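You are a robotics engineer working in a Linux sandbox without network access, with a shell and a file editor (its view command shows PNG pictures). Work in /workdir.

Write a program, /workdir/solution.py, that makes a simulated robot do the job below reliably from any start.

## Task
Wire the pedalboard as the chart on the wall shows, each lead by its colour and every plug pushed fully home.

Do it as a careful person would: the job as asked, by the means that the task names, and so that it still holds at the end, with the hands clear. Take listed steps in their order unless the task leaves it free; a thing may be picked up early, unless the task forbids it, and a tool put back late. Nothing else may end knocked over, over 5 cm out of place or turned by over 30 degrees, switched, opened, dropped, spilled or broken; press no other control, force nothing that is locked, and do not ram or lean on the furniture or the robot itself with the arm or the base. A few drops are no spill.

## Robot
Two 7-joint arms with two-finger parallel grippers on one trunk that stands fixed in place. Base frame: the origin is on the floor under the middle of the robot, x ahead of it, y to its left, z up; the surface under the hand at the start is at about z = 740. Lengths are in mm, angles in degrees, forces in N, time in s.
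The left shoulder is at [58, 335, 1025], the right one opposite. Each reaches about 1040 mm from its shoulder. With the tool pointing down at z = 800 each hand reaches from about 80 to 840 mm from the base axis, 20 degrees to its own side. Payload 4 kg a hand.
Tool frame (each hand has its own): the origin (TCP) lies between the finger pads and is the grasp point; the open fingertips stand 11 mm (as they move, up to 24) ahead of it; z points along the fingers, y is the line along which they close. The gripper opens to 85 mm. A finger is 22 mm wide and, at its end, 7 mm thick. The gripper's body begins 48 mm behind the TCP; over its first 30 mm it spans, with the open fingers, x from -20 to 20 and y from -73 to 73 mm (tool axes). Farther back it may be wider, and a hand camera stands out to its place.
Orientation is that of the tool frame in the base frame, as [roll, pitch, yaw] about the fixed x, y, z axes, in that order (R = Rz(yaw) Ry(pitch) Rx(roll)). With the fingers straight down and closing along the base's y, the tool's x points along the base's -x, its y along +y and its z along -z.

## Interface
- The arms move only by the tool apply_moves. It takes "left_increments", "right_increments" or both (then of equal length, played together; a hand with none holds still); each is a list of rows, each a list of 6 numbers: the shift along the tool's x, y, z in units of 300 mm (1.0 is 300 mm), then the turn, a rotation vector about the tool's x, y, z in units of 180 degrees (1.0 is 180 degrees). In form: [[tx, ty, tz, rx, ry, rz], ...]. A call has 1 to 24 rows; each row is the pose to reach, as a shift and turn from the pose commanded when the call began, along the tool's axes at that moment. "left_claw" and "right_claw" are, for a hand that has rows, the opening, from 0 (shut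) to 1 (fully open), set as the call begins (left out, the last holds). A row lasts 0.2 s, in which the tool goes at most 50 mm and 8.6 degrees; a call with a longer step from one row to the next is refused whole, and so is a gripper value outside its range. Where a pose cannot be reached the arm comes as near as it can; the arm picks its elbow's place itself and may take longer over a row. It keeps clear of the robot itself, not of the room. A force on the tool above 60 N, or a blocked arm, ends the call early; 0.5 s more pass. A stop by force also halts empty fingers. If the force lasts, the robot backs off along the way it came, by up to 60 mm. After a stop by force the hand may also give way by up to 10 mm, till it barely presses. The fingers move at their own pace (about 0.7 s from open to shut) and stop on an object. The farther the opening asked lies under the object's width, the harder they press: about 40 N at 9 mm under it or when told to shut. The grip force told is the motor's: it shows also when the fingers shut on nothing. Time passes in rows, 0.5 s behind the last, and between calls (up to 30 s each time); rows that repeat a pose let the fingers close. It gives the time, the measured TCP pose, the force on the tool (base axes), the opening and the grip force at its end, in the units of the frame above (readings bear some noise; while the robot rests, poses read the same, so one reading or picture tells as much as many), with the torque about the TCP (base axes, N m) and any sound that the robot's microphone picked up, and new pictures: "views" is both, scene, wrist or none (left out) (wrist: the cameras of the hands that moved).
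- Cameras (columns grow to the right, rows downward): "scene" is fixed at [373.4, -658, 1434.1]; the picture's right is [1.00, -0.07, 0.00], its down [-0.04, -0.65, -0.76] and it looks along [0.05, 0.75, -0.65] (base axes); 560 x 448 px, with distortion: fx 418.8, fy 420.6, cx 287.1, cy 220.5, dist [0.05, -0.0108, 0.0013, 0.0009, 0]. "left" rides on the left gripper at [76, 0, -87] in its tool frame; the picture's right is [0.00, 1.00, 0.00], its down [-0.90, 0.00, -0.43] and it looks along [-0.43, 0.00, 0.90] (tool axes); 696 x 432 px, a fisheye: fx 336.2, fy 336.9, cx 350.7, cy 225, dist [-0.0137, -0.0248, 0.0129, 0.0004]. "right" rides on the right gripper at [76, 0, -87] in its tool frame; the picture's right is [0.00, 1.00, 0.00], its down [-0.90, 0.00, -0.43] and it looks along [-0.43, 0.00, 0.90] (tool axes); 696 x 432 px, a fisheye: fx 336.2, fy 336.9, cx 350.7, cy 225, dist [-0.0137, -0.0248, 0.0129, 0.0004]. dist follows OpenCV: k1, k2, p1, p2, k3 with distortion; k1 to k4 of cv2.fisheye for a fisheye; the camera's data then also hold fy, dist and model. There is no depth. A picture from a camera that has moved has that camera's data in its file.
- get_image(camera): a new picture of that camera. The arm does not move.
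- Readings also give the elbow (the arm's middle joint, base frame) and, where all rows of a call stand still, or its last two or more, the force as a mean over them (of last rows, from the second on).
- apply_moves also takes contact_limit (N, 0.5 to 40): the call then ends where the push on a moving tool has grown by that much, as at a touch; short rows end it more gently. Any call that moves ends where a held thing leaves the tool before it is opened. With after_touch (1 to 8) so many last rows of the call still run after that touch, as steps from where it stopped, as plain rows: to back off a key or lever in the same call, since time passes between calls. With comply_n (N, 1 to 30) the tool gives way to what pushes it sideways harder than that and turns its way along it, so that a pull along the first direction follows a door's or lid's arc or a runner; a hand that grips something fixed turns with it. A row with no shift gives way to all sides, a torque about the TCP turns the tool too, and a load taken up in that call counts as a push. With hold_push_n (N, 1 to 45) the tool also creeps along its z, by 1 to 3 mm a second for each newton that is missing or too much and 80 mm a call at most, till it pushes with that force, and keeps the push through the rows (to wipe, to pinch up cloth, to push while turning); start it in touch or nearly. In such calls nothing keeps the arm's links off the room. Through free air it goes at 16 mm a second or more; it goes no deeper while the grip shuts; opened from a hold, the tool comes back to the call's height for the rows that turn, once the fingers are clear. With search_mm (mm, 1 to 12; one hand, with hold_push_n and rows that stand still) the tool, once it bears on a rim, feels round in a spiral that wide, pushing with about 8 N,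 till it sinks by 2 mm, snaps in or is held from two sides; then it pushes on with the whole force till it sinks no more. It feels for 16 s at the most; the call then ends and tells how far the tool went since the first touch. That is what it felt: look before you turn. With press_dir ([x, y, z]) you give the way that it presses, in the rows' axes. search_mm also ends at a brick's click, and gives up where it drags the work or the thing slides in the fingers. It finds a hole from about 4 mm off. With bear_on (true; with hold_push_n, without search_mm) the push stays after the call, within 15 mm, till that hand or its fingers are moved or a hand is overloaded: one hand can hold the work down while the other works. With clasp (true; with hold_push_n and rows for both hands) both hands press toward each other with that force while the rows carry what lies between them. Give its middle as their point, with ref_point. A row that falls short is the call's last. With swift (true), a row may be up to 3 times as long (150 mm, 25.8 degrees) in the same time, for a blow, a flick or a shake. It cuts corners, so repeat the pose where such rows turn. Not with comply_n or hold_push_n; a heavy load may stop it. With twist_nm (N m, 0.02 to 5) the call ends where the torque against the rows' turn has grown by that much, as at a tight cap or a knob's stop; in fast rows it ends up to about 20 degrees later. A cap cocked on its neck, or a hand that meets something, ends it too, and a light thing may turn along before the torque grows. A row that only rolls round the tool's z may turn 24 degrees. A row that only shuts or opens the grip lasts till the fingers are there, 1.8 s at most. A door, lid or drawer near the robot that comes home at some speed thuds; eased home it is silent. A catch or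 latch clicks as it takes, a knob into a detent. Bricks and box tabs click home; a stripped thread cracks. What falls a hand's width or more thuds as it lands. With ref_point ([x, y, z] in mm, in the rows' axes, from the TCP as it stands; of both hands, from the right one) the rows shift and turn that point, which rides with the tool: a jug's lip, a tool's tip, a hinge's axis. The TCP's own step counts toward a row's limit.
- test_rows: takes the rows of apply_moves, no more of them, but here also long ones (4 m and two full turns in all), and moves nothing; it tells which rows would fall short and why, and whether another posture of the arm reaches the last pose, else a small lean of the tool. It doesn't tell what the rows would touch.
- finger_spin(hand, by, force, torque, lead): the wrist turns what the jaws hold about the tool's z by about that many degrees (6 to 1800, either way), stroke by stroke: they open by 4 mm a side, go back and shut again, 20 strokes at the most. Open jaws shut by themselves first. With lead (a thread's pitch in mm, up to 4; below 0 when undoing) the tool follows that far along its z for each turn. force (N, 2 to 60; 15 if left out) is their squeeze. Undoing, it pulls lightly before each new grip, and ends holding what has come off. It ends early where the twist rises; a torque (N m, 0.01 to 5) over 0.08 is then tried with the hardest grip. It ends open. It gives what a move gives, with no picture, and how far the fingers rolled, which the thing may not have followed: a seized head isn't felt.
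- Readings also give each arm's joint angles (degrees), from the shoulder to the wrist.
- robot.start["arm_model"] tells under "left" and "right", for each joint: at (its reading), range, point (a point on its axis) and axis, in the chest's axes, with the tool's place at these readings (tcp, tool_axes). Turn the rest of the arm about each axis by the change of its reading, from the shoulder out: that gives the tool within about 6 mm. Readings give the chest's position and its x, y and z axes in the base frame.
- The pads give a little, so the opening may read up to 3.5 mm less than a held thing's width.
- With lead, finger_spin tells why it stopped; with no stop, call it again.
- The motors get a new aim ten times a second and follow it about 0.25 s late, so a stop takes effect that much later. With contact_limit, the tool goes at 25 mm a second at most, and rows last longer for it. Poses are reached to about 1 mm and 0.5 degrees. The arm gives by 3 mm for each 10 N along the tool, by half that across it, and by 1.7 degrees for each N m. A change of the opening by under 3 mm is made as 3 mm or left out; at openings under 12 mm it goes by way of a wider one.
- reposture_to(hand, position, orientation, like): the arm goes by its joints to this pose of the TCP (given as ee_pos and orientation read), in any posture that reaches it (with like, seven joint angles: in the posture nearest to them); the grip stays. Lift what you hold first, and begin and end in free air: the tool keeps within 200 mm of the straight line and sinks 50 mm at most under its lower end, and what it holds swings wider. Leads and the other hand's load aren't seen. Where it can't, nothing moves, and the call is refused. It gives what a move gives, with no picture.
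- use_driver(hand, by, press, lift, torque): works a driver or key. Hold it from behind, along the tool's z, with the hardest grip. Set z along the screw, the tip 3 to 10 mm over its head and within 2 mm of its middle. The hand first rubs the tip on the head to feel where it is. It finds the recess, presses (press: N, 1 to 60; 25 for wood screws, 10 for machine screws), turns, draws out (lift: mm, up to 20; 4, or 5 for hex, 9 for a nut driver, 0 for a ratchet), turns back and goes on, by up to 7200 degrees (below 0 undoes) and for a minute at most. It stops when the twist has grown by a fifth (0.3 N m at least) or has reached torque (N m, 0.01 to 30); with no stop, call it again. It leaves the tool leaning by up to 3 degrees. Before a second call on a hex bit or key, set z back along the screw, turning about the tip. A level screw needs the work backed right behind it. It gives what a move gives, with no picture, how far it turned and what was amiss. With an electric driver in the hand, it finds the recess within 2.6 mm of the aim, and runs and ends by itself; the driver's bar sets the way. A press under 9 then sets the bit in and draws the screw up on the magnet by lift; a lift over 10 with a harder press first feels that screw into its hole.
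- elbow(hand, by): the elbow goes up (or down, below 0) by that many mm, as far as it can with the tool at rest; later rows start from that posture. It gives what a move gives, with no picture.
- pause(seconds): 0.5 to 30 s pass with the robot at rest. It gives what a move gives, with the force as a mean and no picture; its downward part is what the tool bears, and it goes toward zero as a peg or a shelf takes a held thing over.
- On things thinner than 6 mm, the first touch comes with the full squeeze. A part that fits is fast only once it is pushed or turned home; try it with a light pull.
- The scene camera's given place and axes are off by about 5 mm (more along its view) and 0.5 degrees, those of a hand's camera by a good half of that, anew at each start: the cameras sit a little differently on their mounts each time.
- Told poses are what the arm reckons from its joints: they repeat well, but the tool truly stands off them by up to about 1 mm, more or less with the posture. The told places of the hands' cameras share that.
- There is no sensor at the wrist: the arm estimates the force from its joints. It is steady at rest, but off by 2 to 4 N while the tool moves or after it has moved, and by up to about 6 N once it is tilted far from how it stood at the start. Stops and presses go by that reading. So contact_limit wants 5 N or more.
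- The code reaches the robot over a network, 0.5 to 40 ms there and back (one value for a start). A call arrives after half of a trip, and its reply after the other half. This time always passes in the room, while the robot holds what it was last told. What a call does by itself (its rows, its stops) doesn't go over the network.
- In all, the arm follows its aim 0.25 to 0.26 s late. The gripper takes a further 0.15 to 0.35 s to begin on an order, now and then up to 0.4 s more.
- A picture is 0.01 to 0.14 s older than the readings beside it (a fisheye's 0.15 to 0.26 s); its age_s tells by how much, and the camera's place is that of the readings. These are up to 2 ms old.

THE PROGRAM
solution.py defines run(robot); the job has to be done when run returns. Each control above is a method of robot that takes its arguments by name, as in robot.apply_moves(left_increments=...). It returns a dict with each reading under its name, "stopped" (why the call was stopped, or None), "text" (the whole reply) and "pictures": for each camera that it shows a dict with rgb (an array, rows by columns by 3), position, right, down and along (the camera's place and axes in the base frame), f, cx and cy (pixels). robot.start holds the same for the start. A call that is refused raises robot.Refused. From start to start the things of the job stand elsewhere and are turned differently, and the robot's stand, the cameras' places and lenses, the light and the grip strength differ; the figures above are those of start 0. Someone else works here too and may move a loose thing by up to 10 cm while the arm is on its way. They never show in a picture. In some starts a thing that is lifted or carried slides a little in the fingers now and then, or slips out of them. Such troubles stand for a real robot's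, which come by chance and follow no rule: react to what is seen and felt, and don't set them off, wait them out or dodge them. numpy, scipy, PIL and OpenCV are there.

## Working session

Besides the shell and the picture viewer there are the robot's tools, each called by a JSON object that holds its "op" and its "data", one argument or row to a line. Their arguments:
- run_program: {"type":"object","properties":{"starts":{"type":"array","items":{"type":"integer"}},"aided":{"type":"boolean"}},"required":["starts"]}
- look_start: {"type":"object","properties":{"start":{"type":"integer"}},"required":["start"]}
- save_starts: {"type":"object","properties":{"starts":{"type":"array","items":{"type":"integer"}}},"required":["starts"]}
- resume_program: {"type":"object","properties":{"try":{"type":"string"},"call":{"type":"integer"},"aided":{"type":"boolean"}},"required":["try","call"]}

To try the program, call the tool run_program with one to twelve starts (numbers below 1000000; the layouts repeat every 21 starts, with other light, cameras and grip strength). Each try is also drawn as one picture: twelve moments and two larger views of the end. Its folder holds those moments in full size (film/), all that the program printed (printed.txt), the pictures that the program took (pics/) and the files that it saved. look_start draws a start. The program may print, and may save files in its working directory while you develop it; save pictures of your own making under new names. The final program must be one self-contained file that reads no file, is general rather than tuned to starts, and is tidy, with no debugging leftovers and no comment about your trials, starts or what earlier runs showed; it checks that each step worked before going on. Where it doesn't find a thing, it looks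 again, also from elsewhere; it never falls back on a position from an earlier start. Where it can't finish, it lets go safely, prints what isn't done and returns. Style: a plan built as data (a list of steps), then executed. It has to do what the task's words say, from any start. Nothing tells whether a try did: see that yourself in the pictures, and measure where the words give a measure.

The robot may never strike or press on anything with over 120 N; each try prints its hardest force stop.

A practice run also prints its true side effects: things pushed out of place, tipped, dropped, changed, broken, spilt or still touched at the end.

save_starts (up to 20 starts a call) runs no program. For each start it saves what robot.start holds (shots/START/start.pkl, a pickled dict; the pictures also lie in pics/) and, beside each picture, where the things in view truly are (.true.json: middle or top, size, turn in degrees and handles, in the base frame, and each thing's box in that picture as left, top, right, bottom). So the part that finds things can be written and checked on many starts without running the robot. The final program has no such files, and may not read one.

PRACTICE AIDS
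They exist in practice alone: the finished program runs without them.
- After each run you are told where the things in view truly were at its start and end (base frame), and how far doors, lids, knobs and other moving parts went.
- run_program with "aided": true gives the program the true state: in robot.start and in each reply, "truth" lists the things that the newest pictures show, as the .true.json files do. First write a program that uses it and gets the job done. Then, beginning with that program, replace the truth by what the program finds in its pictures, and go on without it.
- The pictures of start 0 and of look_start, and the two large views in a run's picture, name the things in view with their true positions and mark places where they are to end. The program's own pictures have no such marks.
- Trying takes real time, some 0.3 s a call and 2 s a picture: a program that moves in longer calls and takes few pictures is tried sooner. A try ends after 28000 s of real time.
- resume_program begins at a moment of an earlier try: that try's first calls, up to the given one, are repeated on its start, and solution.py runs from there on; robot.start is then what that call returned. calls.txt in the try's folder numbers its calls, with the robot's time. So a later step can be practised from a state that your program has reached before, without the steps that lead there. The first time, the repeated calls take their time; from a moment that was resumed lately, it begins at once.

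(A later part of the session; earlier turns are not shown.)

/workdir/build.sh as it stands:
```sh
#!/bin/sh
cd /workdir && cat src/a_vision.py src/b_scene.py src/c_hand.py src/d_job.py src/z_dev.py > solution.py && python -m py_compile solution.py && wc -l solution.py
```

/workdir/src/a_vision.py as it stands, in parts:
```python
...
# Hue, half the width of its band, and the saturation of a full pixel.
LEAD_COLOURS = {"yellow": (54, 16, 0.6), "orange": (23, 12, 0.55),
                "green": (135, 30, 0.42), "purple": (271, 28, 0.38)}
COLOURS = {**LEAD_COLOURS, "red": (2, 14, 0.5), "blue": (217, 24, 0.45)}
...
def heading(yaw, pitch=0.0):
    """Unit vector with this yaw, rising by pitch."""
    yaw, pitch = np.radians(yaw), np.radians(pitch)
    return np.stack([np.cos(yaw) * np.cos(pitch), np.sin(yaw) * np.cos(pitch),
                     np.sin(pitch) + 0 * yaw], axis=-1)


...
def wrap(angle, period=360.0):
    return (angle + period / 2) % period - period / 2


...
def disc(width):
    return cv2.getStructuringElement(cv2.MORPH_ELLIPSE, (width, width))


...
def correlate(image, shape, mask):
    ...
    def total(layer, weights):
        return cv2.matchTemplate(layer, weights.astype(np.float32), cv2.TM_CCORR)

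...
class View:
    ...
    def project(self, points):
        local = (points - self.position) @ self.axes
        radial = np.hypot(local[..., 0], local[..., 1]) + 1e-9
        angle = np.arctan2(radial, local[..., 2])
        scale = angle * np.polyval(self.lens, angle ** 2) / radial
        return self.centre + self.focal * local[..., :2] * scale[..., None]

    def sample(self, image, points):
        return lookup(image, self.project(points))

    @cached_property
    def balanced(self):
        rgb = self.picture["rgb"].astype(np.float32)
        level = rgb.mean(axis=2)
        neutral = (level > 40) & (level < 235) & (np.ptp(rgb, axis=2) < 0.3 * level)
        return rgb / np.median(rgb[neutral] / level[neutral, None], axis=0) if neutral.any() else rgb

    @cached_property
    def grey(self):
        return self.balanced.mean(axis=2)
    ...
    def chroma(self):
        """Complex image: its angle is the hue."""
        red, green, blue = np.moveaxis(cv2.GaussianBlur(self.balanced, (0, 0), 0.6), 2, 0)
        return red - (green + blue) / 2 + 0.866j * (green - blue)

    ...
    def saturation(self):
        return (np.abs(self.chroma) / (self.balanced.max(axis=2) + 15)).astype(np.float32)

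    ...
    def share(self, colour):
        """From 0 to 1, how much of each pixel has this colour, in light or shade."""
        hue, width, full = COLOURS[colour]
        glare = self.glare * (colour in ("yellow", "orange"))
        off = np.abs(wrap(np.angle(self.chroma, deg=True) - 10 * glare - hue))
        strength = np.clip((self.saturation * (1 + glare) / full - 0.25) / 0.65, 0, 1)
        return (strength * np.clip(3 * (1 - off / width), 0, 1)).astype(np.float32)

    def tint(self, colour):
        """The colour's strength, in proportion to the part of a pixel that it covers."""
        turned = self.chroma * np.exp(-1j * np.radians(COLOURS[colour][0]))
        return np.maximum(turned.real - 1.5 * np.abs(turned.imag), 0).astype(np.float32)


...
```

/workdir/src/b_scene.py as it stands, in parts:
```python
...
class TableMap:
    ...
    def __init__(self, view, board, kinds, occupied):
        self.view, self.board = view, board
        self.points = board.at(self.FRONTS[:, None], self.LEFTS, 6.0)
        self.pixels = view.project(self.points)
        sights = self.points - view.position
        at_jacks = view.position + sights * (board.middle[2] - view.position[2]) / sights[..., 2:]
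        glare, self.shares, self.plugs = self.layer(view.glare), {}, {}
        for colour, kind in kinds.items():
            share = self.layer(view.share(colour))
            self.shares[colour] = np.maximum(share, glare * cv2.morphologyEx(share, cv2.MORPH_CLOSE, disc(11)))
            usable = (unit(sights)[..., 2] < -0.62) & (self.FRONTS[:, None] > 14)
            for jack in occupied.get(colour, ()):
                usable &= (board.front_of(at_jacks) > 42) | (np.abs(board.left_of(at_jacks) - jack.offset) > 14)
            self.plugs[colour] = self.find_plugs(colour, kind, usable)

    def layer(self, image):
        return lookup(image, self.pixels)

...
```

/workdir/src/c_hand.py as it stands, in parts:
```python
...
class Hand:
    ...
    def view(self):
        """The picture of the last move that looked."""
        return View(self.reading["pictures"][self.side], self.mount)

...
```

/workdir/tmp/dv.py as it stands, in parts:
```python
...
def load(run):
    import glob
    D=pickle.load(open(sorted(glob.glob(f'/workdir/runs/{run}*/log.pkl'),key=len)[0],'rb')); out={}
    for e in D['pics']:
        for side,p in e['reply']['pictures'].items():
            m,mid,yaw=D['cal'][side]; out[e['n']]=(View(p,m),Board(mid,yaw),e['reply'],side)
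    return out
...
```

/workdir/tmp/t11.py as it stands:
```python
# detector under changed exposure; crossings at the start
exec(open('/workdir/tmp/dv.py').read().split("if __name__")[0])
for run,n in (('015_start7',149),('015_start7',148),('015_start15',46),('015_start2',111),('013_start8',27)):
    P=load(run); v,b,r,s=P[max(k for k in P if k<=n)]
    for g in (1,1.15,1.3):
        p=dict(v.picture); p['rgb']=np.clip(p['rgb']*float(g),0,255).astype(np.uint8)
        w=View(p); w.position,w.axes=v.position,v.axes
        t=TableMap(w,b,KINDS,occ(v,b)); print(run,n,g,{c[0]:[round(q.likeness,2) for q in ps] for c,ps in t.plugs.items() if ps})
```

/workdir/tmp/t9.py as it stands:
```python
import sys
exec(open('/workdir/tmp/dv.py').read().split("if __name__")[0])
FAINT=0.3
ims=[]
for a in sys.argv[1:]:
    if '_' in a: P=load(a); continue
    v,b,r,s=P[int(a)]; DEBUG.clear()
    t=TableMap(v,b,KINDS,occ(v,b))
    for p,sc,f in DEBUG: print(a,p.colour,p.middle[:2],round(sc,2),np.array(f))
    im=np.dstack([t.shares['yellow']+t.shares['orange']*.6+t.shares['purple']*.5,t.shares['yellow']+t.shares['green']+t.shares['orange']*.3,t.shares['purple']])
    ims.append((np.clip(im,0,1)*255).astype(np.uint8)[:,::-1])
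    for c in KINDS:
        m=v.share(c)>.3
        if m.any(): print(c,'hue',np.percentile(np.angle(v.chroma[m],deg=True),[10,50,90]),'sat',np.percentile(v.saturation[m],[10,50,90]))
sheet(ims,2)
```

View /workdir/tmp/a.png

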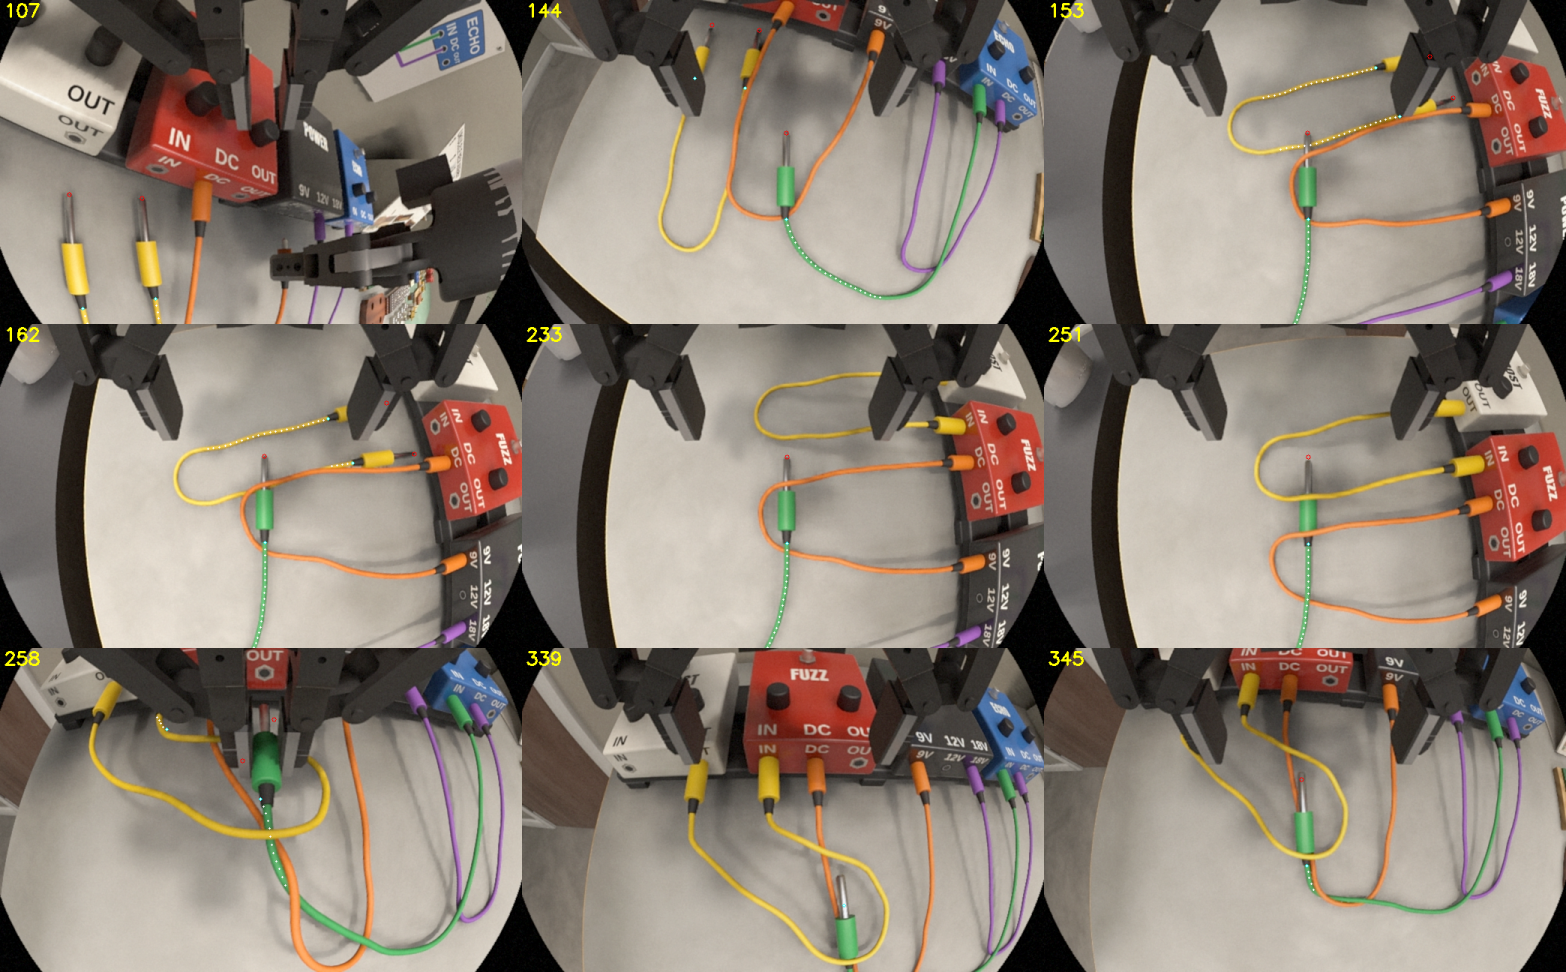

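View /workdir/runs/017_start229/film.png

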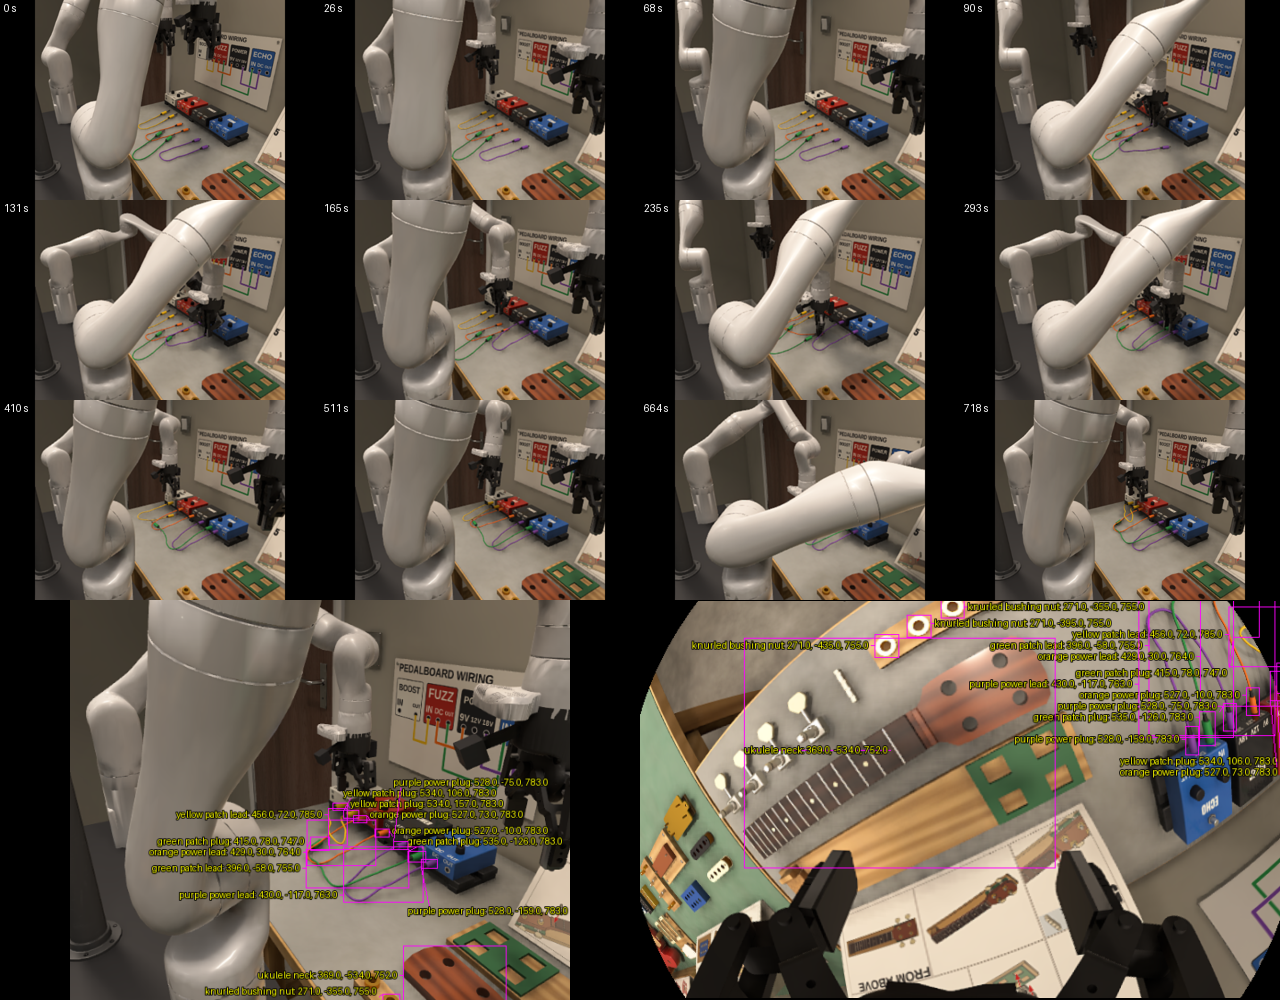

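```bash
cd /workdir && python - <<'EOF'
import pickle
D=pickle.load(open('runs/017_start229/log.pkl','rb'))
for n,l,r in D['joints']:
    if n>=340 or n in (141,230,256): print(n,l,r)
EOF
cat > solution.py <<'EOF'
import numpy as np
def run(robot):
    s=robot.start
    print(s["text"][:1200])
    z=[[0]*6]*3
    r=robot.apply_moves(left_increments=z,views="both")
    print(r["left_ee_pos"],r["left_ft_force"],r["left_grip_width"])
EOF
```

```text
141 [-70.9, 37.4, -90.6, 103.6, 38.0, 79.7, 122.3] [-3.5, 48.1, -48.4, 90.8, 40.0, 59.9, 123.6]
230 [-71.1, 34.2, -87.2, 103.9, 35.1, 77.1, 125.6] [-0.6, 50.8, -51.6, 87.8, 43.3, 62.9, 118.4]
256 [16.2, 42.9, -27.3, 112.1, 34.7, 33.4, 30.9] [-65.0, 19.9, -65.2, 104.0, 19.4, 68.7, 143.9]
340 [-68.0, 22.7, -71.1, 104.2, 22.8, 69.7, 140.4] [-68.1, 22.3, -71.0, 104.2, 22.5, 69.5, 140.6]
341 [-67.8, 22.8, -71.1, 104.1, 22.8, 69.8, 140.3] [-0.9, 51.1, -52.6, 88.1, 44.4, 63.0, 117.7]
342 [-67.8, 22.8, -71.0, 104.1, 22.8, 69.8, 140.3] [-67.3, 20.7, -68.3, 104.4, 20.5, 68.5, 142.8]
343 [6.1, 53.3, -51.8, 82.4, 44.1, 65.5, 115.2] [-67.2, 20.7, -68.3, 104.4, 20.6, 68.5, 142.8]
344 [-4.6, 45.8, -60.6, 90.3, 32.8, 73.8, 119.0] [-67.2, 20.7, -68.3, 104.4, 20.6, 68.5, 142.8]
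345 [2.5, 54.9, -54.8, 84.2, 35.3, 70.3, 114.9] [-67.2, 20.8, -68.3, 104.4, 20.6, 68.5, 142.8]
346 [6.7, 46.8, -49.7, 100.6, 43.4, 53.9, 98.1] [-67.2, 20.7, -68.3, 104.4, 20.6, 68.5, 142.8]
347 [9.8, 52.1, -44.2, 102.9, 49.3, 46.4, 93.6] [-67.2, 20.7, -68.3, 104.4, 20.6, 68.5, 142.8]
348 [9.8, 52.1, -44.2, 102.9, 49.2, 46.5, 93.6] [-67.2, 20.7, -68.3, 104.4, 20.6, 68.5, 142.8]
349 [10.2, 51.6, -44.0, 104.1, 49.4, 45.8, 92.5] [-67.2, 20.8, -68.3, 104.4, 20.6, 68.5, 142.8]
350 [10.2, 51.6, -44.0, 104.2, 49.5, 45.7, 92.5] [-67.2, 20.7, -68.3, 104.4, 20.6, 68.5, 142.8]
351 [11.9, 48.2, -44.2, 109.7, 51.1, 43.8, 86.2] [-67.2, 20.8, -68.3, 104.4, 20.6, 68.5, 142.8]
352 [11.3, 48.1, -44.0, 109.5, 51.3, 44.1, 87.1] [-67.2, 20.7, -68.3, 104.4, 20.6, 68.5, 142.8]
353 [7.8, 42.3, -50.4, 107.5, 43.9, 51.3, 91.6] [-67.2, 20.7, -68.3, 104.4, 20.6, 68.5, 142.8]
354 [7.4, 42.5, -49.6, 107.4, 44.6, 51.0, 92.0] [-67.2, 20.7, -68.3, 104.4, 20.6, 68.5, 142.8]
355 [4.8, 38.3, -54.1, 104.3, 43.4, 58.4, 96.1] [-67.2, 20.7, -68.3, 104.4, 20.6, 68.5, 142.8]
356 [6.1, 53.7, -52.9, 81.6, 43.8, 66.8, 115.1] [-67.2, 20.8, -68.3, 104.4, 20.6, 68.5, 142.8]
357 [6.1, 53.7, -52.9, 81.6, 43.8, 66.7, 115.1] [-67.2, 20.7, -68.3, 104.4, 20.6, 68.5, 142.8]
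358 [-1.2, 51.2, -53.8, 87.8, 43.7, 63.9, 117.8] [-67.2, 20.7, -68.3, 104.4, 20.6, 68.5, 142.8]
```

{"op": "resume_program", "data": {
  "try": "017_start229",
  "call": 351
}}

```text
start 229: the program ran to its end; ended at 704 s after 1 calls; force stops 0; side effects: pb green lead a is still touched; pb yellow lead is still touched; pb orange lead is still touched; picture: runs/018_start229/film.png
truly, at the start (base frame, mm): yellow patch lead middle [382.0, 92.0, 743.0]; yellow patch plug middle [485.0, 142.0, 747.0], turned -77.0 degrees; yellow patch plug middle [496.0, 92.0, 747.0], turned -77.0 degrees; green patch lead middle [272.0, -75.0, 743.0]; green patch plug middle [366.0, -10.0, 747.0], turned -68.0 degrees; green patch plug middle [385.0, -59.0, 747.0], turned -68.0 degrees; orange power lead middle [373.0, -10.0, 743.0]; orange power plug middle [476.0, 10.0, 746.0], turned -93.0 degrees; orange power plug middle [473.0, -42.0, 746.0], turned -93.0 degrees; purple power lead middle [363.0, -144.0, 743.0]; purple power plug middle [465.0, -125.0, 746.0], turned -95.0 degrees; purple power plug middle [461.0, -177.0, 746.0], turned -95.0 degrees; knurled bushing nut middle [271.0, -315.0, 755.0], turned -90.0 degrees; knurled bushing nut middle [271.0, -355.0, 755.0], turned -90.0 degrees
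truly, at the end (base frame, mm): yellow patch lead middle [432.0, 87.0, 773.0]; yellow patch plug middle [535.0, 156.0, 783.0], turned -87.0 degrees; yellow patch plug middle [535.0, 106.0, 783.0], turned -89.0 degrees; green patch lead middle [395.0, -58.0, 757.0]; green patch plug middle [399.0, 60.0, 768.0], turned -93.0 degrees; green patch plug middle [535.0, -126.0, 783.0], turned -90.0 degrees; orange power lead middle [429.0, 30.0, 763.0]; orange power plug middle [527.0, 73.0, 782.0], turned -90.0 degrees; orange power plug middle [527.0, -10.0, 783.0], turned -91.0 degrees; purple power lead middle [430.0, -116.0, 763.0]; purple power plug middle [528.0, -75.0, 783.0], turned -90.0 degrees; purple power plug middle [528.0, -159.0, 783.0], turned -90.0 degrees; knurled bushing nut middle [271.0, -435.0, 755.0], turned -90.0 degrees; knurled bushing nut middle [271.0, -395.0, 755.0], turned -90.0 degrees; ukulele neck middle [369.0, -534.0, 752.0], turned -90.0 degrees; knurled bushing nut middle [271.0, -355.0, 755.0], turned -90.0 degrees
truly, parts that move: door lever turns from 0 (shut) to 40 (open) degrees: -0 at the start, -0 to -0 on the way, -0 at the end
time: 702.6
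left_ee_pos: [386.5, 58.2, 773.3]
left_orientation: [179.5, 1.2, -172.6]
left_ft_force: [24.8, 14.9, 1.7]
left_wrist_torque: [0.05, -0.1, -0.31]
left_grip_width: 13.6
left_grasp_force: 42.6
left_joint angles: [11.9, 48.2, -44.2, 109.7, 51.1, 43.8, 86.2]
left_elbow: [366.1, 272.9, 1307.9]
right_ee_pos: [400.3, -420.4, 999.9]
right_orientation: [179.7, 0.2, 150.2]
right_ft_force: [-0.8, 1.1, 0.2]
right_wrist_torque: [-0.3, -0.03, 0.06]
right_grip_width: 85.1
right_grasp_force: 0.1
right_joint angles: [-67.2, 20.8, -68.3, 104.4, 20.6, 68.5, 142.8]
right_elbow: [106.9, -466.1, 1419.9]
left joints allow a turn about the tool's z of: [110.0, -360.0]
chest position: [0.4, 0.5, 1024.8]
chest axes: [[1.0, 0.0, -0.0006], [0.0, 1.0, -0.0003], [0.0006, 0.0003, 1.0]]
[386.5, 58.0, 773.3] [24.9, 14.7, 2.1] 13.6
```

```bash
cd /workdir && grep "gap POWER 18V" runs/017_start225/log.txt; sed -n '/^\[83 /,/^\[89/p' runs/017_start225/log.txt | cut -c1-120; python tmp/dv.py 017_start225 75 82 83 261 && cp tmp/a.png tmp/b.png && python tmp/dv.py 017_start226 225 226 227 228 229 231 && python tmp/t9.py 017_start226 226 227 228 | grep "^2.*yellow" && python tmp/dv.py 017_start226 225 226 227 228 229 231
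```

```text
[73 168s] gap POWER 18V -0.61
[261 536s] gap POWER 18V 0.43
[83 191s] screws 0.84 -0.75 0.25
[83 191s] score 16.97
[83 191s] lineup [ 3.5 21.6  0. ] -> [ 0.5 19.3  3. ] aside -1.17 centre [  0.5   0.1 -19.3] hole [-0.  -0.1  0.3]
[85 195s]   push 2.0 gap 9.3 F 12.6  [ 0.2 -1.2]
[86 196s]   push -2.0 gap 9.4 F 19.2  [ 0.3 -1.2]
[88 199s] colour [  0. 129.   0.   0.] orange
[89 201s] screws 0.79 0.25 0.0
226 yellow [370.37 153.18] 1.46 [0.62 0.   0.   1.   0.82 1.  ]
226 yellow [389.11 -12.67] 1.33 [0.51 0.06 0.   1.   0.92 1.  ]
227 yellow [388.95 -12.44] 1.37 [0.55 0.08 0.   1.   0.99 1.  ]
228 yellow [369.4 154.2] 1.69 [0.8  0.   0.   1.   0.98 1.  ]
```

View /workdir/tmp/b.png

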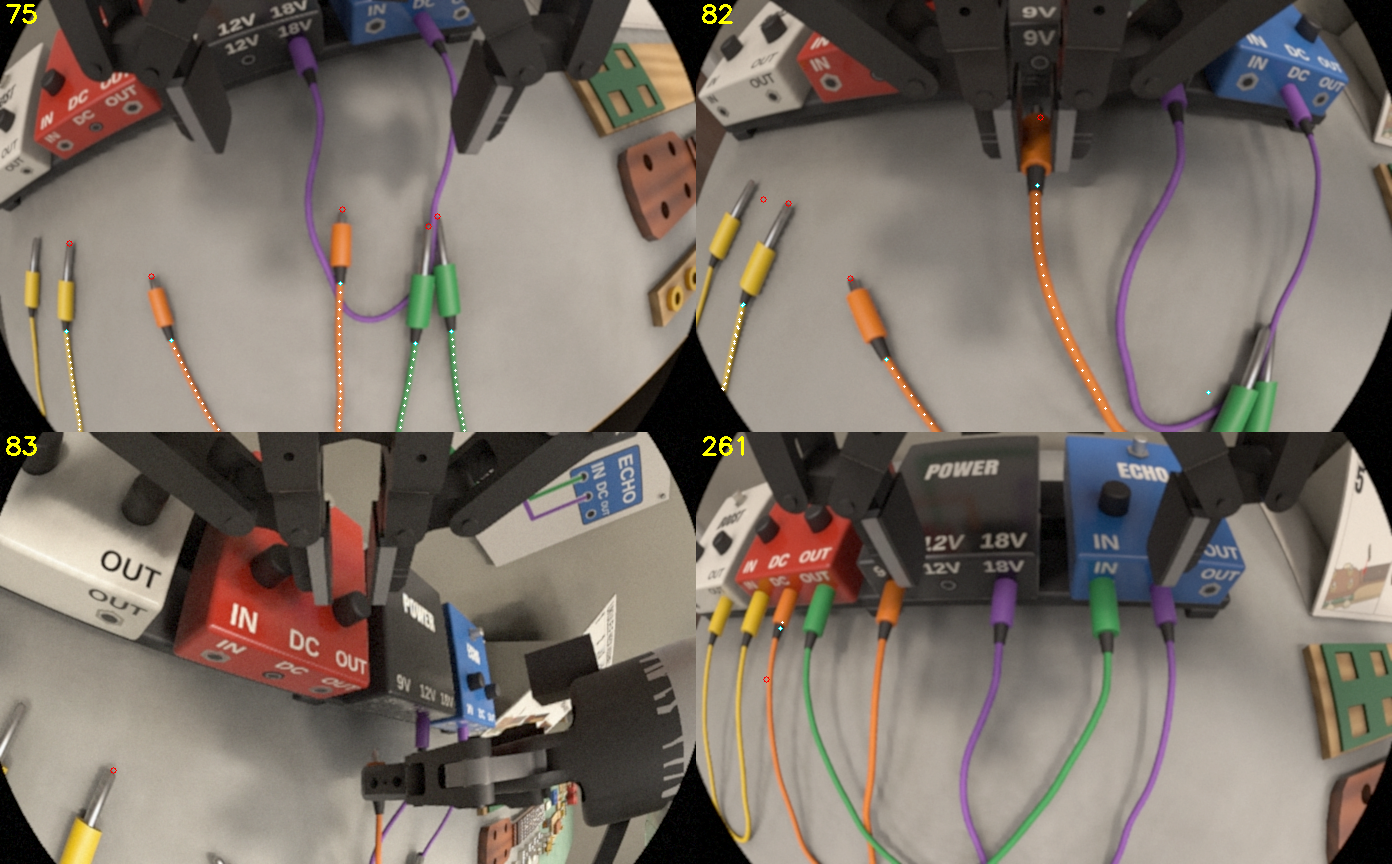

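View /workdir/tmp/a.png

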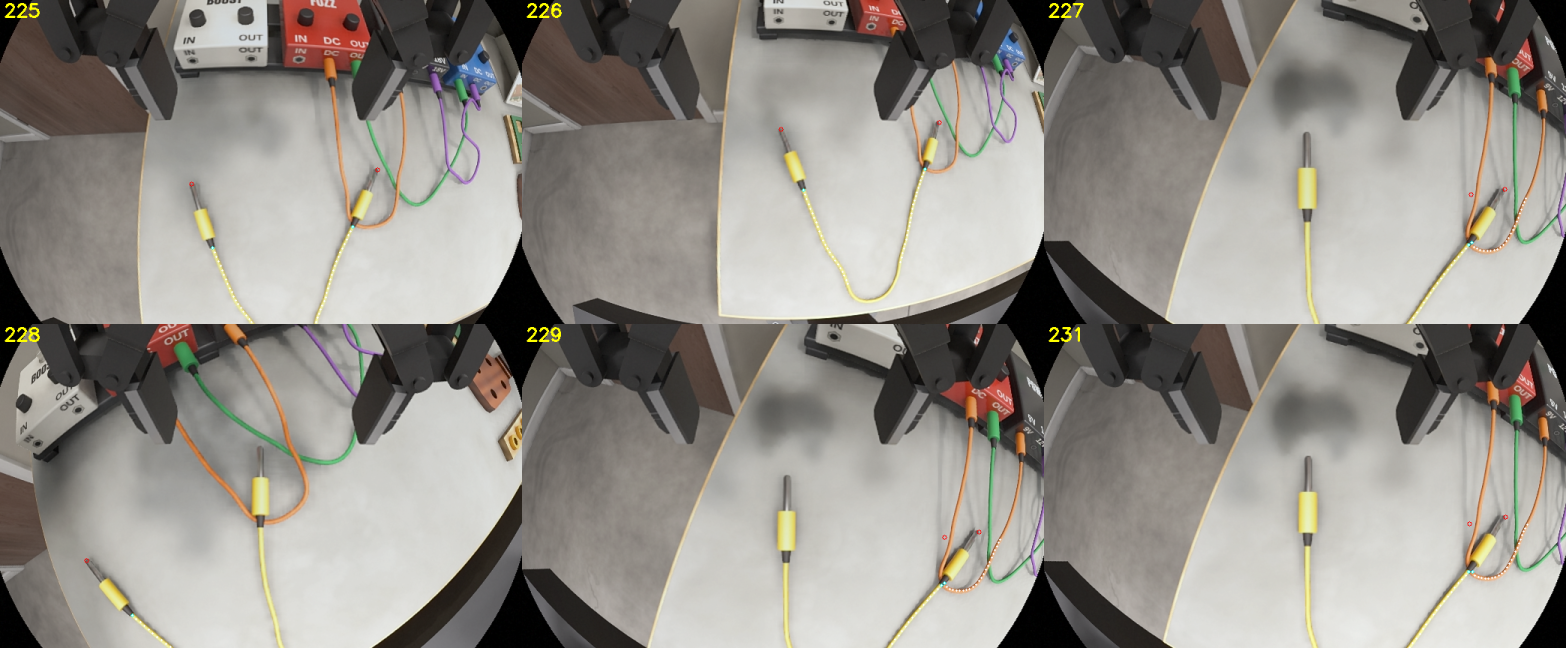

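```bash
cd /workdir && cat tmp/t5.py; cat > tmp/t10.py <<'EOF'
exec(open('/workdir/tmp/dv.py').read().split("if __name__")[0])
P=load('017_start226'); v,b,r,s=P[227]
for mid,yaw in (((370.4,153.2,747),22),):
    pts=np.array(mid)+np.outer(np.arange(-8,9,1.),heading(yaw+90)); uv=v.project(pts).round().astype(int)
    for u,w in uv: print(v.picture['rgb'][w,u],v.balanced[w,u].round(),round(float(np.angle(v.chroma[w,u],deg=True))),round(float(v.saturation[w,u]),2),round(float(v.share('yellow')[w,u]),2))
EOF
python tmp/t10.py
```

```text
exec(open('/workdir/tmp/dv.py').read().split("if __name__")[0])
exec(open('/workdir/src/c_hand.py').read()); exec(open('/workdir/src/d_job.py').read())
import glob
def trace(*a): print(*[round(float(x),2) for x in a[1:]],end=' | ')
def pairs(run):
    D=pickle.load(open(glob.glob(f'/workdir/runs/{run}*/log.pkl')[0],'rb')); P=load(run)
    for n,(v,b,rep,side) in P.items():
        if n-1 in P and P[n-1][3]!=side and abs(abs(rep[side+'_orientation'][0])-180)>30:
            own,ob,orep,oside=P[n-1]
            h=Hand.__new__(Hand); h.side=oside; h.reading=orep; h.board=ob
            T=orep.get('truth'); t=None
            if T:
                T=T['things'] if isinstance(T,dict) else T
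                t=min([t for t in T if 'plug' in t['name']],key=lambda t:np.linalg.norm(np.array(t['centre'])-h.position))
                col=t['name'].split()[0]
            else:
                col=max(KINDS,key=lambda c:own.sample(own.share(c),h.position-np.array([[k,0,12] for k in range(-8,8)])).mean())
            hp=Hand.__new__(Hand); hp.side=side; hp.reading=rep; hp.board=b; hp.mount=D['cal'][side][0]
            yield n,h,own,hp.view_of(h),col,t
if __name__=='__main__':
  ims=[]
  for run in sys.argv[1:]:
    for n,h,own,bes,col,t in pairs(run):
        k=KINDS[col]; hold=Hold(Plug(col,k,np.zeros(3),heading(0.)),k.grip-k.body/2,24-k.radius)
        t0=time.time(); b=hold.seen_in(bes,h); seen=b.plug_in(h)
        print(n,col[:3],h.side[0],'fit',np.array([b.ahead,b.under,b.pitch]).round(1),'c',((seen.tip+seen.tail)/2-h.position).round(1),'tipz',round((seen.tip-h.position)[2],1),'truth',t and ((np.array(t['centre'])-h.position).round(1),t['tilt']),round(time.time()-t0,1))
        c=bes.project(seen.middle).astype(int); S=3; R=75; v=bes; c[1]=max(c[1],R)
        im=cv2.resize((255*(v.picture['rgb'][c[1]-R:c[1]+R,c[0]-45:c[0]+45]/255.)**.7).astype(np.uint8),None,fx=S,fy=S,interpolation=cv2.INTER_CUBIC)
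        o=np.vstack([plug_outline(seen,v.position)[0],seen.along(k.body/2+np.arange(2,k.pin+.1,2))])
        for p in v.project(o): cv2.circle(im,((p-c+[45,R]+.5)*S-.5).round().astype(int).tolist(),1,(255,0,0),-1)
        cv2.putText(im,str(n),(5,22),0,.8,(255,255,0),2); ims.append(im)
  sheet(ims,7,sc=.85)
[134 129 122] [131. 128. 126.] 32 0.05 0.0
[160 142  94] [157. 141.  97.] 46 0.32 0.43
[203 179  69] [199. 178.  71.] 51 0.54 1.0
[213 201  82] [209. 199.  85.] 56 0.53 0.98
[213 207  93] [209. 205.  96.] 58 0.5 0.89
[211 212 113] [207. 210. 117.] 62 0.41 0.66
[212 217 135] [208. 215. 139.] 65 0.31 0.38
[211 219 151] [207. 217. 156.] 69 0.25 0.06
[213 220 155] [209. 218. 160.] 69 0.23 0.04
[211 218 149] [207. 216. 154.] 68 0.25 0.1
[213 217 134] [209. 215. 138.] 64 0.32 0.44
[211 210 108] [207. 208. 111.] 61 0.43 0.72
[211 206  96] [207. 204.  99.] 59 0.48 0.85
[212 198  73] [208. 196.  75.] 55 0.57 1.0
[203 176  56] [199. 175.  58.] 51 0.59 1.0
[160 140  80] [157. 139.  83.] 47 0.39 0.62
[140 128 100] [137. 127. 103.] 44 0.21 0.16
```

```bash
cd /workdir && python - <<'EOF'
def sub(f,a,b,n=1):
    s=open(f).read(); assert s.count(a)==1,(f,a,s.count(a)); open(f,'w').write(s.replace(a,b))
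A,B,D='src/a_vision.py','src/b_scene.py','src/d_job.py'
s=open(A).read()
i=s.index("    @cached_property\n    def glare"); j=s.index("    def tint(self, colour)")
s=s[:i]+'''    def hue_off(self, colour):
        return np.abs(wrap(np.angle(self.chroma, deg=True) - COLOURS[colour][0]))

    def share(self, colour):
        """From 0 to 1, how much of each pixel has this colour, in light or shade."""
        _, width, full = COLOURS[colour]
        strength = np.clip((self.saturation / full - 0.25) / 0.65, 0, 1)
        return (strength * np.clip(3 * (1 - self.hue_off(colour) / width), 0, 1)).astype(np.float32)

    def sheen(self, colour):
        """Which pixels could be a highlight on this colour."""
        pale = (self.hue_off(colour) < 32) & (self.saturation > 0.09)
        return (pale | (self.picture["rgb"].min(axis=2) > 225)).astype(np.float32)

'''+s[j:]
s=s.replace('"yellow": (54, 16, 0.6), "orange": (23, 12, 0.55)','"yellow": (57, 19, 0.6), "orange": (24.5, 13.5, 0.55)')
open(A,'w').write(s)
sub(B,"glare, self.shares, self.plugs = self.layer(view.glare), {}, {}","self.shares, self.plugs = {}, {}")
sub(B,"            self.shares[colour] = np.maximum(share, glare * cv2.morphologyEx(share, cv2.MORPH_CLOSE, disc(11)))",
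"""            highlights = cv2.morphologyEx(share, cv2.MORPH_CLOSE, disc(11)) * self.layer(view.sheen(colour))
            self.shares[colour] = np.maximum(share, highlights)""")
EOF
sed -i "s/for run,n in (/for run,n in (('017_start226',227),('017_start226',228),('017_start226',226),/" tmp/t11.py; python tmp/t11.py | sed 's/np.float32//g; s/np.float64//g'; python tmp/t5.py 017_start225 | cut -c1-140 | sed -n '3,9p'
```

```text
017_start226 227 1 {'y': [(1.76), (1.41)], 'o': [(1.15)]}
017_start226 227 1.15 {'y': [(1.77), (1.41)], 'o': [(1.16)]}
017_start226 227 1.3 {'y': [(1.74), (1.31)], 'o': [(1.14)]}
017_start226 228 1 {'y': [(1.74), (1.58)]}
017_start226 228 1.15 {'y': [(1.75), (1.58)]}
017_start226 228 1.3 {'y': [(1.63), (1.39)]}
017_start226 226 1 {'y': [(1.71), (1.39)], 'o': [(1.01)]}
017_start226 226 1.15 {'y': [(1.7), (1.38)], 'o': [(0.99)]}
017_start226 226 1.3 {'y': [(1.61), (0.91)], 'o': [(0.97)]}
015_start7 149 1 {'y': [(1.87)], 'o': [(1.86), (1.81)]}
015_start7 149 1.15 {'y': [(1.77)]}
015_start7 149 1.3 {'y': [(1.14)]}
015_start7 148 1 {'y': [(1.87)], 'o': [(1.87), (1.79)]}
015_start7 148 1.15 {'y': [(1.85)], 'o': [(1.85)]}
015_start7 148 1.3 {'y': [(1.79)]}
015_start15 46 1 {'y': [(1.79), (1.59)], 'g': [(1.28), (1.04)], 'o': [(1.55), (1.4)], 'p': [(1.74)]}
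015_start15 46 1.15 {'y': [(1.79), (1.58)], 'g': [(1.28), (1.05)], 'o': [(1.55), (1.41)], 'p': [(1.74)]}
015_start15 46 1.3 {'y': [(1.79), (1.57)], 'g': [(1.28), (1.05)], 'o': [(1.55), (1.42)], 'p': [(1.74)]}
015_start2 111 1 {'y': [(1.72), (1.39)], 'g': [(1.86), (1.85)], 'o': [(1.6), (1.59)]}
015_start2 111 1.15 {'y': [(1.72), (1.39)], 'g': [(1.86), (1.85)], 'o': [(1.57), (1.56)]}
015_start2 111 1.3 {'y': [(1.71), (1.39)], 'g': [(1.86), (1.85)]}
013_start8 27 1 {'y': [(1.77), (1.37)], 'g': [(1.89), (1.88)], 'o': [(1.88), (1.84)], 'p': [(1.89), (1.88)]}
013_start8 27 1.15 {'y': [(1.76), (1.35)], 'g': [(1.89), (1.88)], 'o': [(1.88), (1.83)], 'p': [(1.89), (1.88)]}
013_start8 27 1.3 {'y': [(1.77), (1.35)], 'g': [(1.89), (1.88)], 'o': [(1.83), (1.83)], 'p': [(1.89), (1.88)]}
0.84 -0.75 0.25 | 17.18 | 83 ora r fit [ 0.5 19.2  3. ] c [  0.5   0.1 -19.3] tipz -18.1 truth None 0.3
0.79 0.25 0.0 | 16.5 | 89 ora r fit [ 0. 21. -3.] c [ -1.1   0.1 -21. ] tipz -23.3 truth None 0.5
0.77 0.25 0.25 | 16.42 | 95 ora r fit [ 0.2 19.2  1.5] c [ -0.6   0.  -19.2] tipz -19.6 truth None 0.3
0.78 0.25 0.25 | 17.45 | 101 ora r fit [ 0.5 19.   2.5] c [  0.   0. -19.] tipz -18.6 truth None 0.3
0.76 0.0 0.0 | 17.59 | 107 ora r fit [ 0.2 19.2  2.5] c [ -0.5   0.1 -19.2] tipz -19.2 truth None 0.3
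0.81 -0.25 -0.25 | 22.15 | 127 ora r fit [ 3.2 18.2  1.5] c [  3.3   0.  -18.2] tipz -17.7 truth None 0.3
0.81 -2.25 -0.5 | 17.82 | 147 ora l fit [ 1.8 18.2  0. ] c [  1.7   0.  -18.2] tipz -18.2 truth None 0.3
```

```bash
cd /workdir && cp tmp/a.png tmp/b.png; python - <<'EOF'
def sub(f,a,b,n=1):
    s=open(f).read(); assert s.count(a)==1,(f,a,s.count(a)); open(f,'w').write(s.replace(a,b))
A='src/a_vision.py'
sub(A,'''    def hue_off(self, colour):
        return np.abs(wrap(np.angle(self.chroma, deg=True) - COLOURS[colour][0]))
''','''    @cached_property
    def glare(self):
        """From 0 to 1, how near to overexposed the red is, which makes a warm colour paler and more yellow."""
        red = cv2.GaussianBlur(self.picture["rgb"][..., 0].astype(np.float32), (0, 0), 0.6)
        return np.clip((red / max(np.percentile(red, 99.9), 195) - 0.88) / 0.1, 0, 1)

    def hue_off(self, colour):
        off = wrap(np.angle(self.chroma, deg=True) - COLOURS[colour][0])
        return np.abs(off - np.clip(off, 0, 10 * self.glare))
''')
sub(A,"np.clip((self.saturation / full - 0.25) / 0.65, 0, 1)","np.clip((self.saturation * (1 + 0.5 * self.glare) / full - 0.25) / 0.65, 0, 1)")
sub(A,'"yellow": (57, 19, 0.6), "orange": (24.5, 13.5, 0.55)','"yellow": (55, 17, 0.6), "orange": (23.5, 12.5, 0.55)')
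EOF
python tmp/t11.py | sed 's/np.float32//g; s/np.float64//g' | grep -v start15
```

```text
017_start226 227 1 {'y': [(1.85), (1.64)], 'o': [(1.15)]}
017_start226 227 1.15 {'y': [(1.86), (1.68)], 'o': [(1.15)]}
017_start226 227 1.3 {'y': [(1.87), (1.53)], 'o': [(1.17)]}
017_start226 228 1 {'y': [(1.9), (1.81)]}
017_start226 228 1.15 {'y': [(1.9), (1.83)]}
017_start226 228 1.3 {'y': [(1.9), (1.67)]}
017_start226 226 1 {'y': [(1.82), (1.5)], 'o': [(0.98)]}
017_start226 226 1.15 {'y': [(1.84), (1.65)], 'o': [(0.95)]}
017_start226 226 1.3 {'y': [(1.87), (1.49)]}
015_start7 149 1 {'y': [(1.89)], 'o': [(1.87), (1.86)]}
015_start7 149 1.15 {'y': [(1.9)], 'o': [(1.59), (1.59)]}
015_start7 149 1.3 {'y': [(1.3), (1.19)]}
015_start7 148 1 {'y': [(1.89)], 'o': [(1.87), (1.83)]}
015_start7 148 1.15 {'y': [(1.89)], 'o': [(1.88), (1.84)]}
015_start7 148 1.3 {'y': [(1.89)], 'o': [(1.69)], 'p': [(1.04)]}
015_start2 111 1 {'y': [(1.7), (1.39)], 'g': [(1.86), (1.85)], 'o': [(1.71), (1.68)]}
015_start2 111 1.15 {'y': [(1.69), (1.42)], 'g': [(1.86), (1.85)], 'o': [(1.72), (1.71)]}
015_start2 111 1.3 {'y': [(1.69), (1.43)], 'g': [(1.86), (1.85)]}
013_start8 27 1 {'y': [(1.77), (1.37)], 'g': [(1.89), (1.88)], 'o': [(1.88), (1.84)], 'p': [(1.89), (1.88)]}
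013_start8 27 1.15 {'y': [(1.76), (1.35)], 'g': [(1.89), (1.88)], 'o': [(1.89), (1.84)], 'p': [(1.89), (1.88)]}
013_start8 27 1.3 {'y': [(1.77), (1.35)], 'g': [(1.89), (1.88)], 'o': [(1.89), (1.84)], 'p': [(1.89), (1.88)]}
```

View /workdir/tmp/b.png

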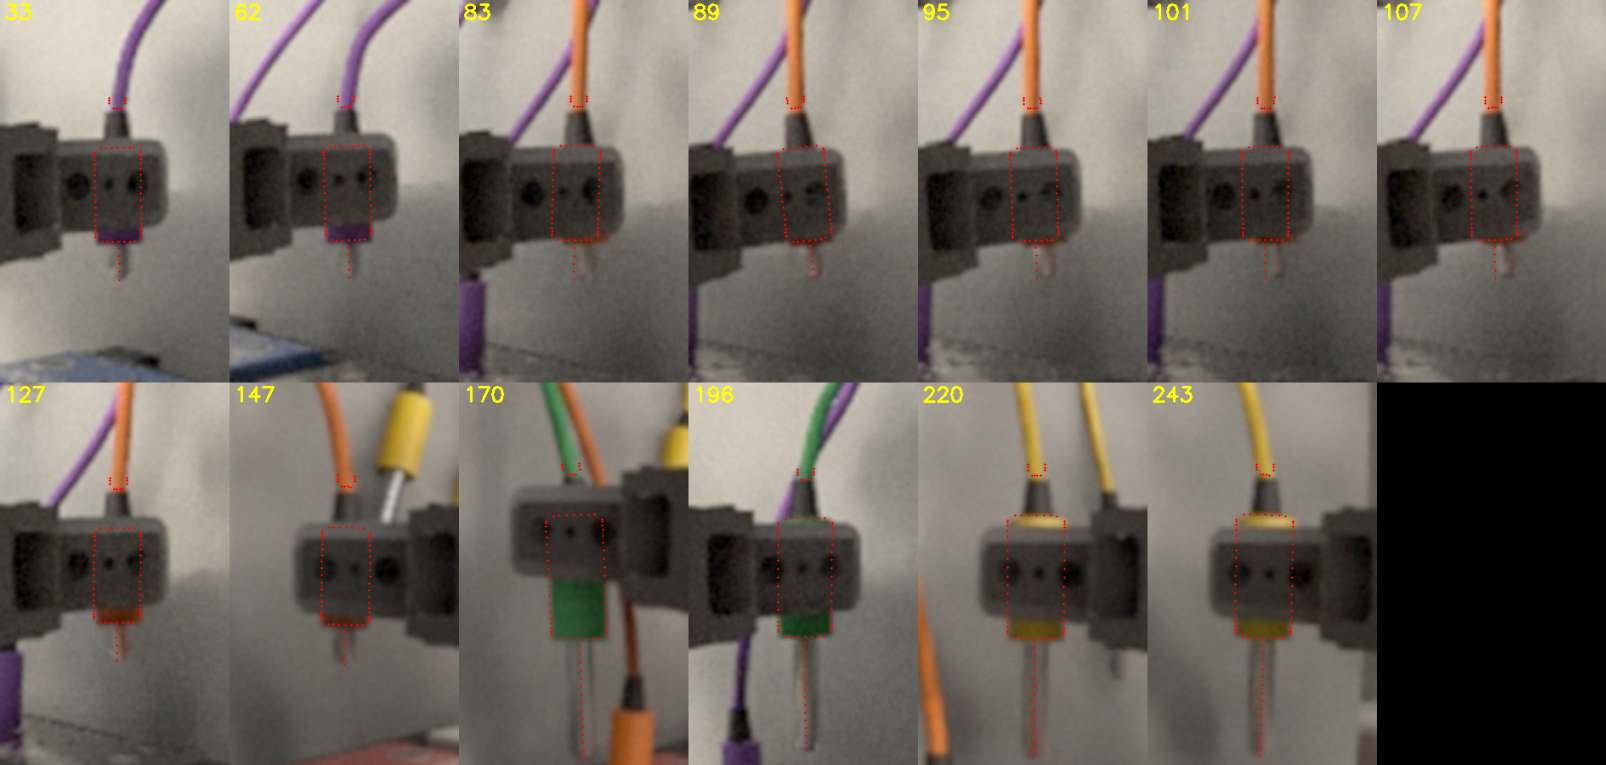

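{"op": "save_starts", "data": {
  "starts": [214]
}}

```text
shots/214: start.pkl, pics/000_scene.true.json, pics/000_right.true.json, pics/000_left.true.json
```

```bash
cd /workdir && cat tmp/t8.py; sed -n '/^\[259/,/^\[289/p' runs/017_start229/log.txt | grep push | cut -c1-60 | head -14;  sed -n '/^\[115/,/^\[172/p' runs/017_start226/log.txt | grep -E "push|lineup" | cut -c1-80 | awk 'NR%3==1 || /lineup/'
```

```text
exec(open('/workdir/tmp/dv.py').read().split("if __name__")[0])
import glob
def calsets(run):
    D=pickle.load(open(glob.glob(f'/workdir/runs/{run}/log.pkl')[0],'rb'))
    s=pickle.load(open(f'/workdir/shots/{int(run.split("start")[1])}/start.pkl','rb'))
    b0=find_board([View(s['pictures'][k]) for k in('left','right')])
    for side in 'left','right':
        pics=[e['reply']['pictures'][side] for e in D['pics'] if side in e['reply']['pictures']][:9]
        if pics: yield side,pics,b0,D['cal'][side]
if __name__=='__main__':
  for run in sys.argv[1:]:
    for side,pics,b0,cal in calsets(run):
        t=time.time(); r=calibrate(pics,b0); t=time.time()-t; b1=place_board([View(p) for p in pics],b0)
        print(run,side,b0.middle[:2],b0.yaw,b1.middle[:2],r and ([len(find_jacks(View(p,r[0]),r[1],4)) for p in pics],r[0],r[1].middle,float(round(r[1].yaw,2))),round(t,1))
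[261 562s]   push 22.0 gap 22.3 F 0.7  [-0.2 -0.5]
[262 563s]   push 18.0 gap 19.7 F 4.5  [-0.1 -0.3]
[263 564s]   push 14.0 gap 15.1 F 3.6  [ 0.1 -0.5]
[264 566s]   push 10.0 gap 12.8 F 6.4  [ 0.3 -0.4]
[265 567s]   push 6.0 gap 11.5 F 11.1  [-0.1 -0.2]
[266 568s]   push 2.0 gap 10.6 F 14.7  [-0.1 -0.4]
[267 569s]   push -2.0 gap 6.2 F 12.9  [-0.2 -0.3]
[268 570s]   push -6.0 gap 5.1 F 17.8  [ 0.1 -0.2]
[269 571s]   push -10.0 gap 4.8 F 25.9  [ 0.1 -0.2]
[270 572s]   push -14.0 gap 4.7 F 31.9  [-0.  -0.2]
[271 574s]   push -18.0 gap 4.6 F 37.1  [-0.  -0.2]
[276 583s]   push 22.0 gap 22.2 F 1.5  [-0.2 -1.7]
[277 584s]   push 18.0 gap 19.0 F 4.4  [-0.1 -1.4]
[278 585s]   push 14.0 gap 15.5 F 4.6  [-0.4 -1.4]
[118 252s] lineup [ 2.  16.5  0. ] -> [ 1.8 17.8  0.5] aside 0.06 centre [ 11.7 
[122 259s]   push 14.0 gap 15.9 F 2.2  [-0.1 -1.7]
[125 262s]   push 2.0 gap 10.4 F 14.1  [ 0.  -1.3]
[128 265s]   push -10.0 gap 2.4 F 21.9  [-0.2 -1.5]
[131 268s]   push -22.0 gap -1.1 F 36.1  [ 0.1 -2.6]
[134 274s] lineup [ 1.8 17.8  0.5] -> [-0.2 18.5 -3.5] aside -0.05 centre [  9.6
[137 279s]   push 18.0 gap 19.9 F 2.7  [ 0.  -2.9]
[140 282s]   push 6.0 gap 12.1 F 10.1  [-0.1 -3. ]
[143 286s]   push -6.0 gap 9.5 F 27.1  [-0.1 -3.2]
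[146 289s]   push -18.0 gap 1.7 F 35.3  [ 0.  -3.5]
[149 294s] lineup [-0.2 18.5 -3.5] -> [ 2.5 18.5 -3.5] aside -0.15 centre [ 13.7
[152 299s]   push 18.0 gap 27.4 F 18.4  [0.2 0.2]
[155 303s] lineup [ 2.5 18.5 -3.5] -> [ 2.  19.  -8.5] aside -0.22 centre [ 13.1
[158 308s]   push 18.0 gap 18.9 F 4.1  [-1.2 -1.9]
[161 311s]   push 6.0 gap 9.8 F 10.2  [-1.1 -2. ]
[164 315s]   push -6.0 gap 2.0 F 16.9  [-1.1 -1.9]
[167 318s]   push -18.0 gap 0.7 F 34.7  [-0.9 -2. ]
```

```bash
cd /workdir && python tmp/t8.py 017_start214; head -12 runs/017_start214/log.txt | cut -c1-200; tail -1 runs/017_start214/log.txt | cut -c1-250; python tmp/dv.py 017_start214
```

```text
017_start214 left [535.  22.] 0 [533.  14.] None 1.3
017_start214 right [535.  22.] 0 [536.  17.] ([11, 11, 10, 7, 9, 8, 9, 8, 6], array([-0.2 ,  1.57,  1.8 , -0.14, -0.24, -0.02]), array([538.7 ,  15.67, 783.53]), -0.01) 2.4
[0 0s] STEP ready the left arm
[0 0s] STEP ready the right arm
[0 0s] STEP find the pedalboard
[0 0s] STEP calibrate the left camera
[10 26s] SETBACK the jacks don't show clearly
[10 26s] STEP calibrate the left camera
[19 54s] STEP calibrate the right camera
[29 83s] STEP read the chart
[30 90s] STEP find the leads
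[33 100s] STEP plug the purple lead into POWER 18V
[36 108s] grasp body cost 0.0 0 landing [0. 0.] 22.0 plug [ 407.6 -177. ] 10.77 right False hook None
[39 115s] took 0.17 12.0
[220 464s] END real 590.84 {'left': (array([ 1.8,  2.1, -4.9, -0.6,  0. ,  0. ]), array([539.4,  16.9, 783.6]), np.float64(0.0892394964029988)), 'right': (array([-0.2,  1.6,  1.8, -0.1, -0.2, -0. ]), array([538.7,  15.7, 783.5]), np.float64(-0.007181
[2, 3, 4, 5, 6, 7, 8, 9, 10, 11, 12, 13, 14, 15, 16, 17, 18, 19, 21, 22, 23, 24, 25, 26, 27, 28, 29, 30, 31, 33, 35, 36, 41, 42, 53, 54, 55, 60, 61, 72, 73, 74, 83, 84, 91, 92, 107, 108, 110, 115, 116, 132, 133, 134, 139, 140, 151, 152, 153, 158, 159, 170, 171, 172, 177, 178, 193, 194, 195, 200, 201, 216, 217, 219]
```

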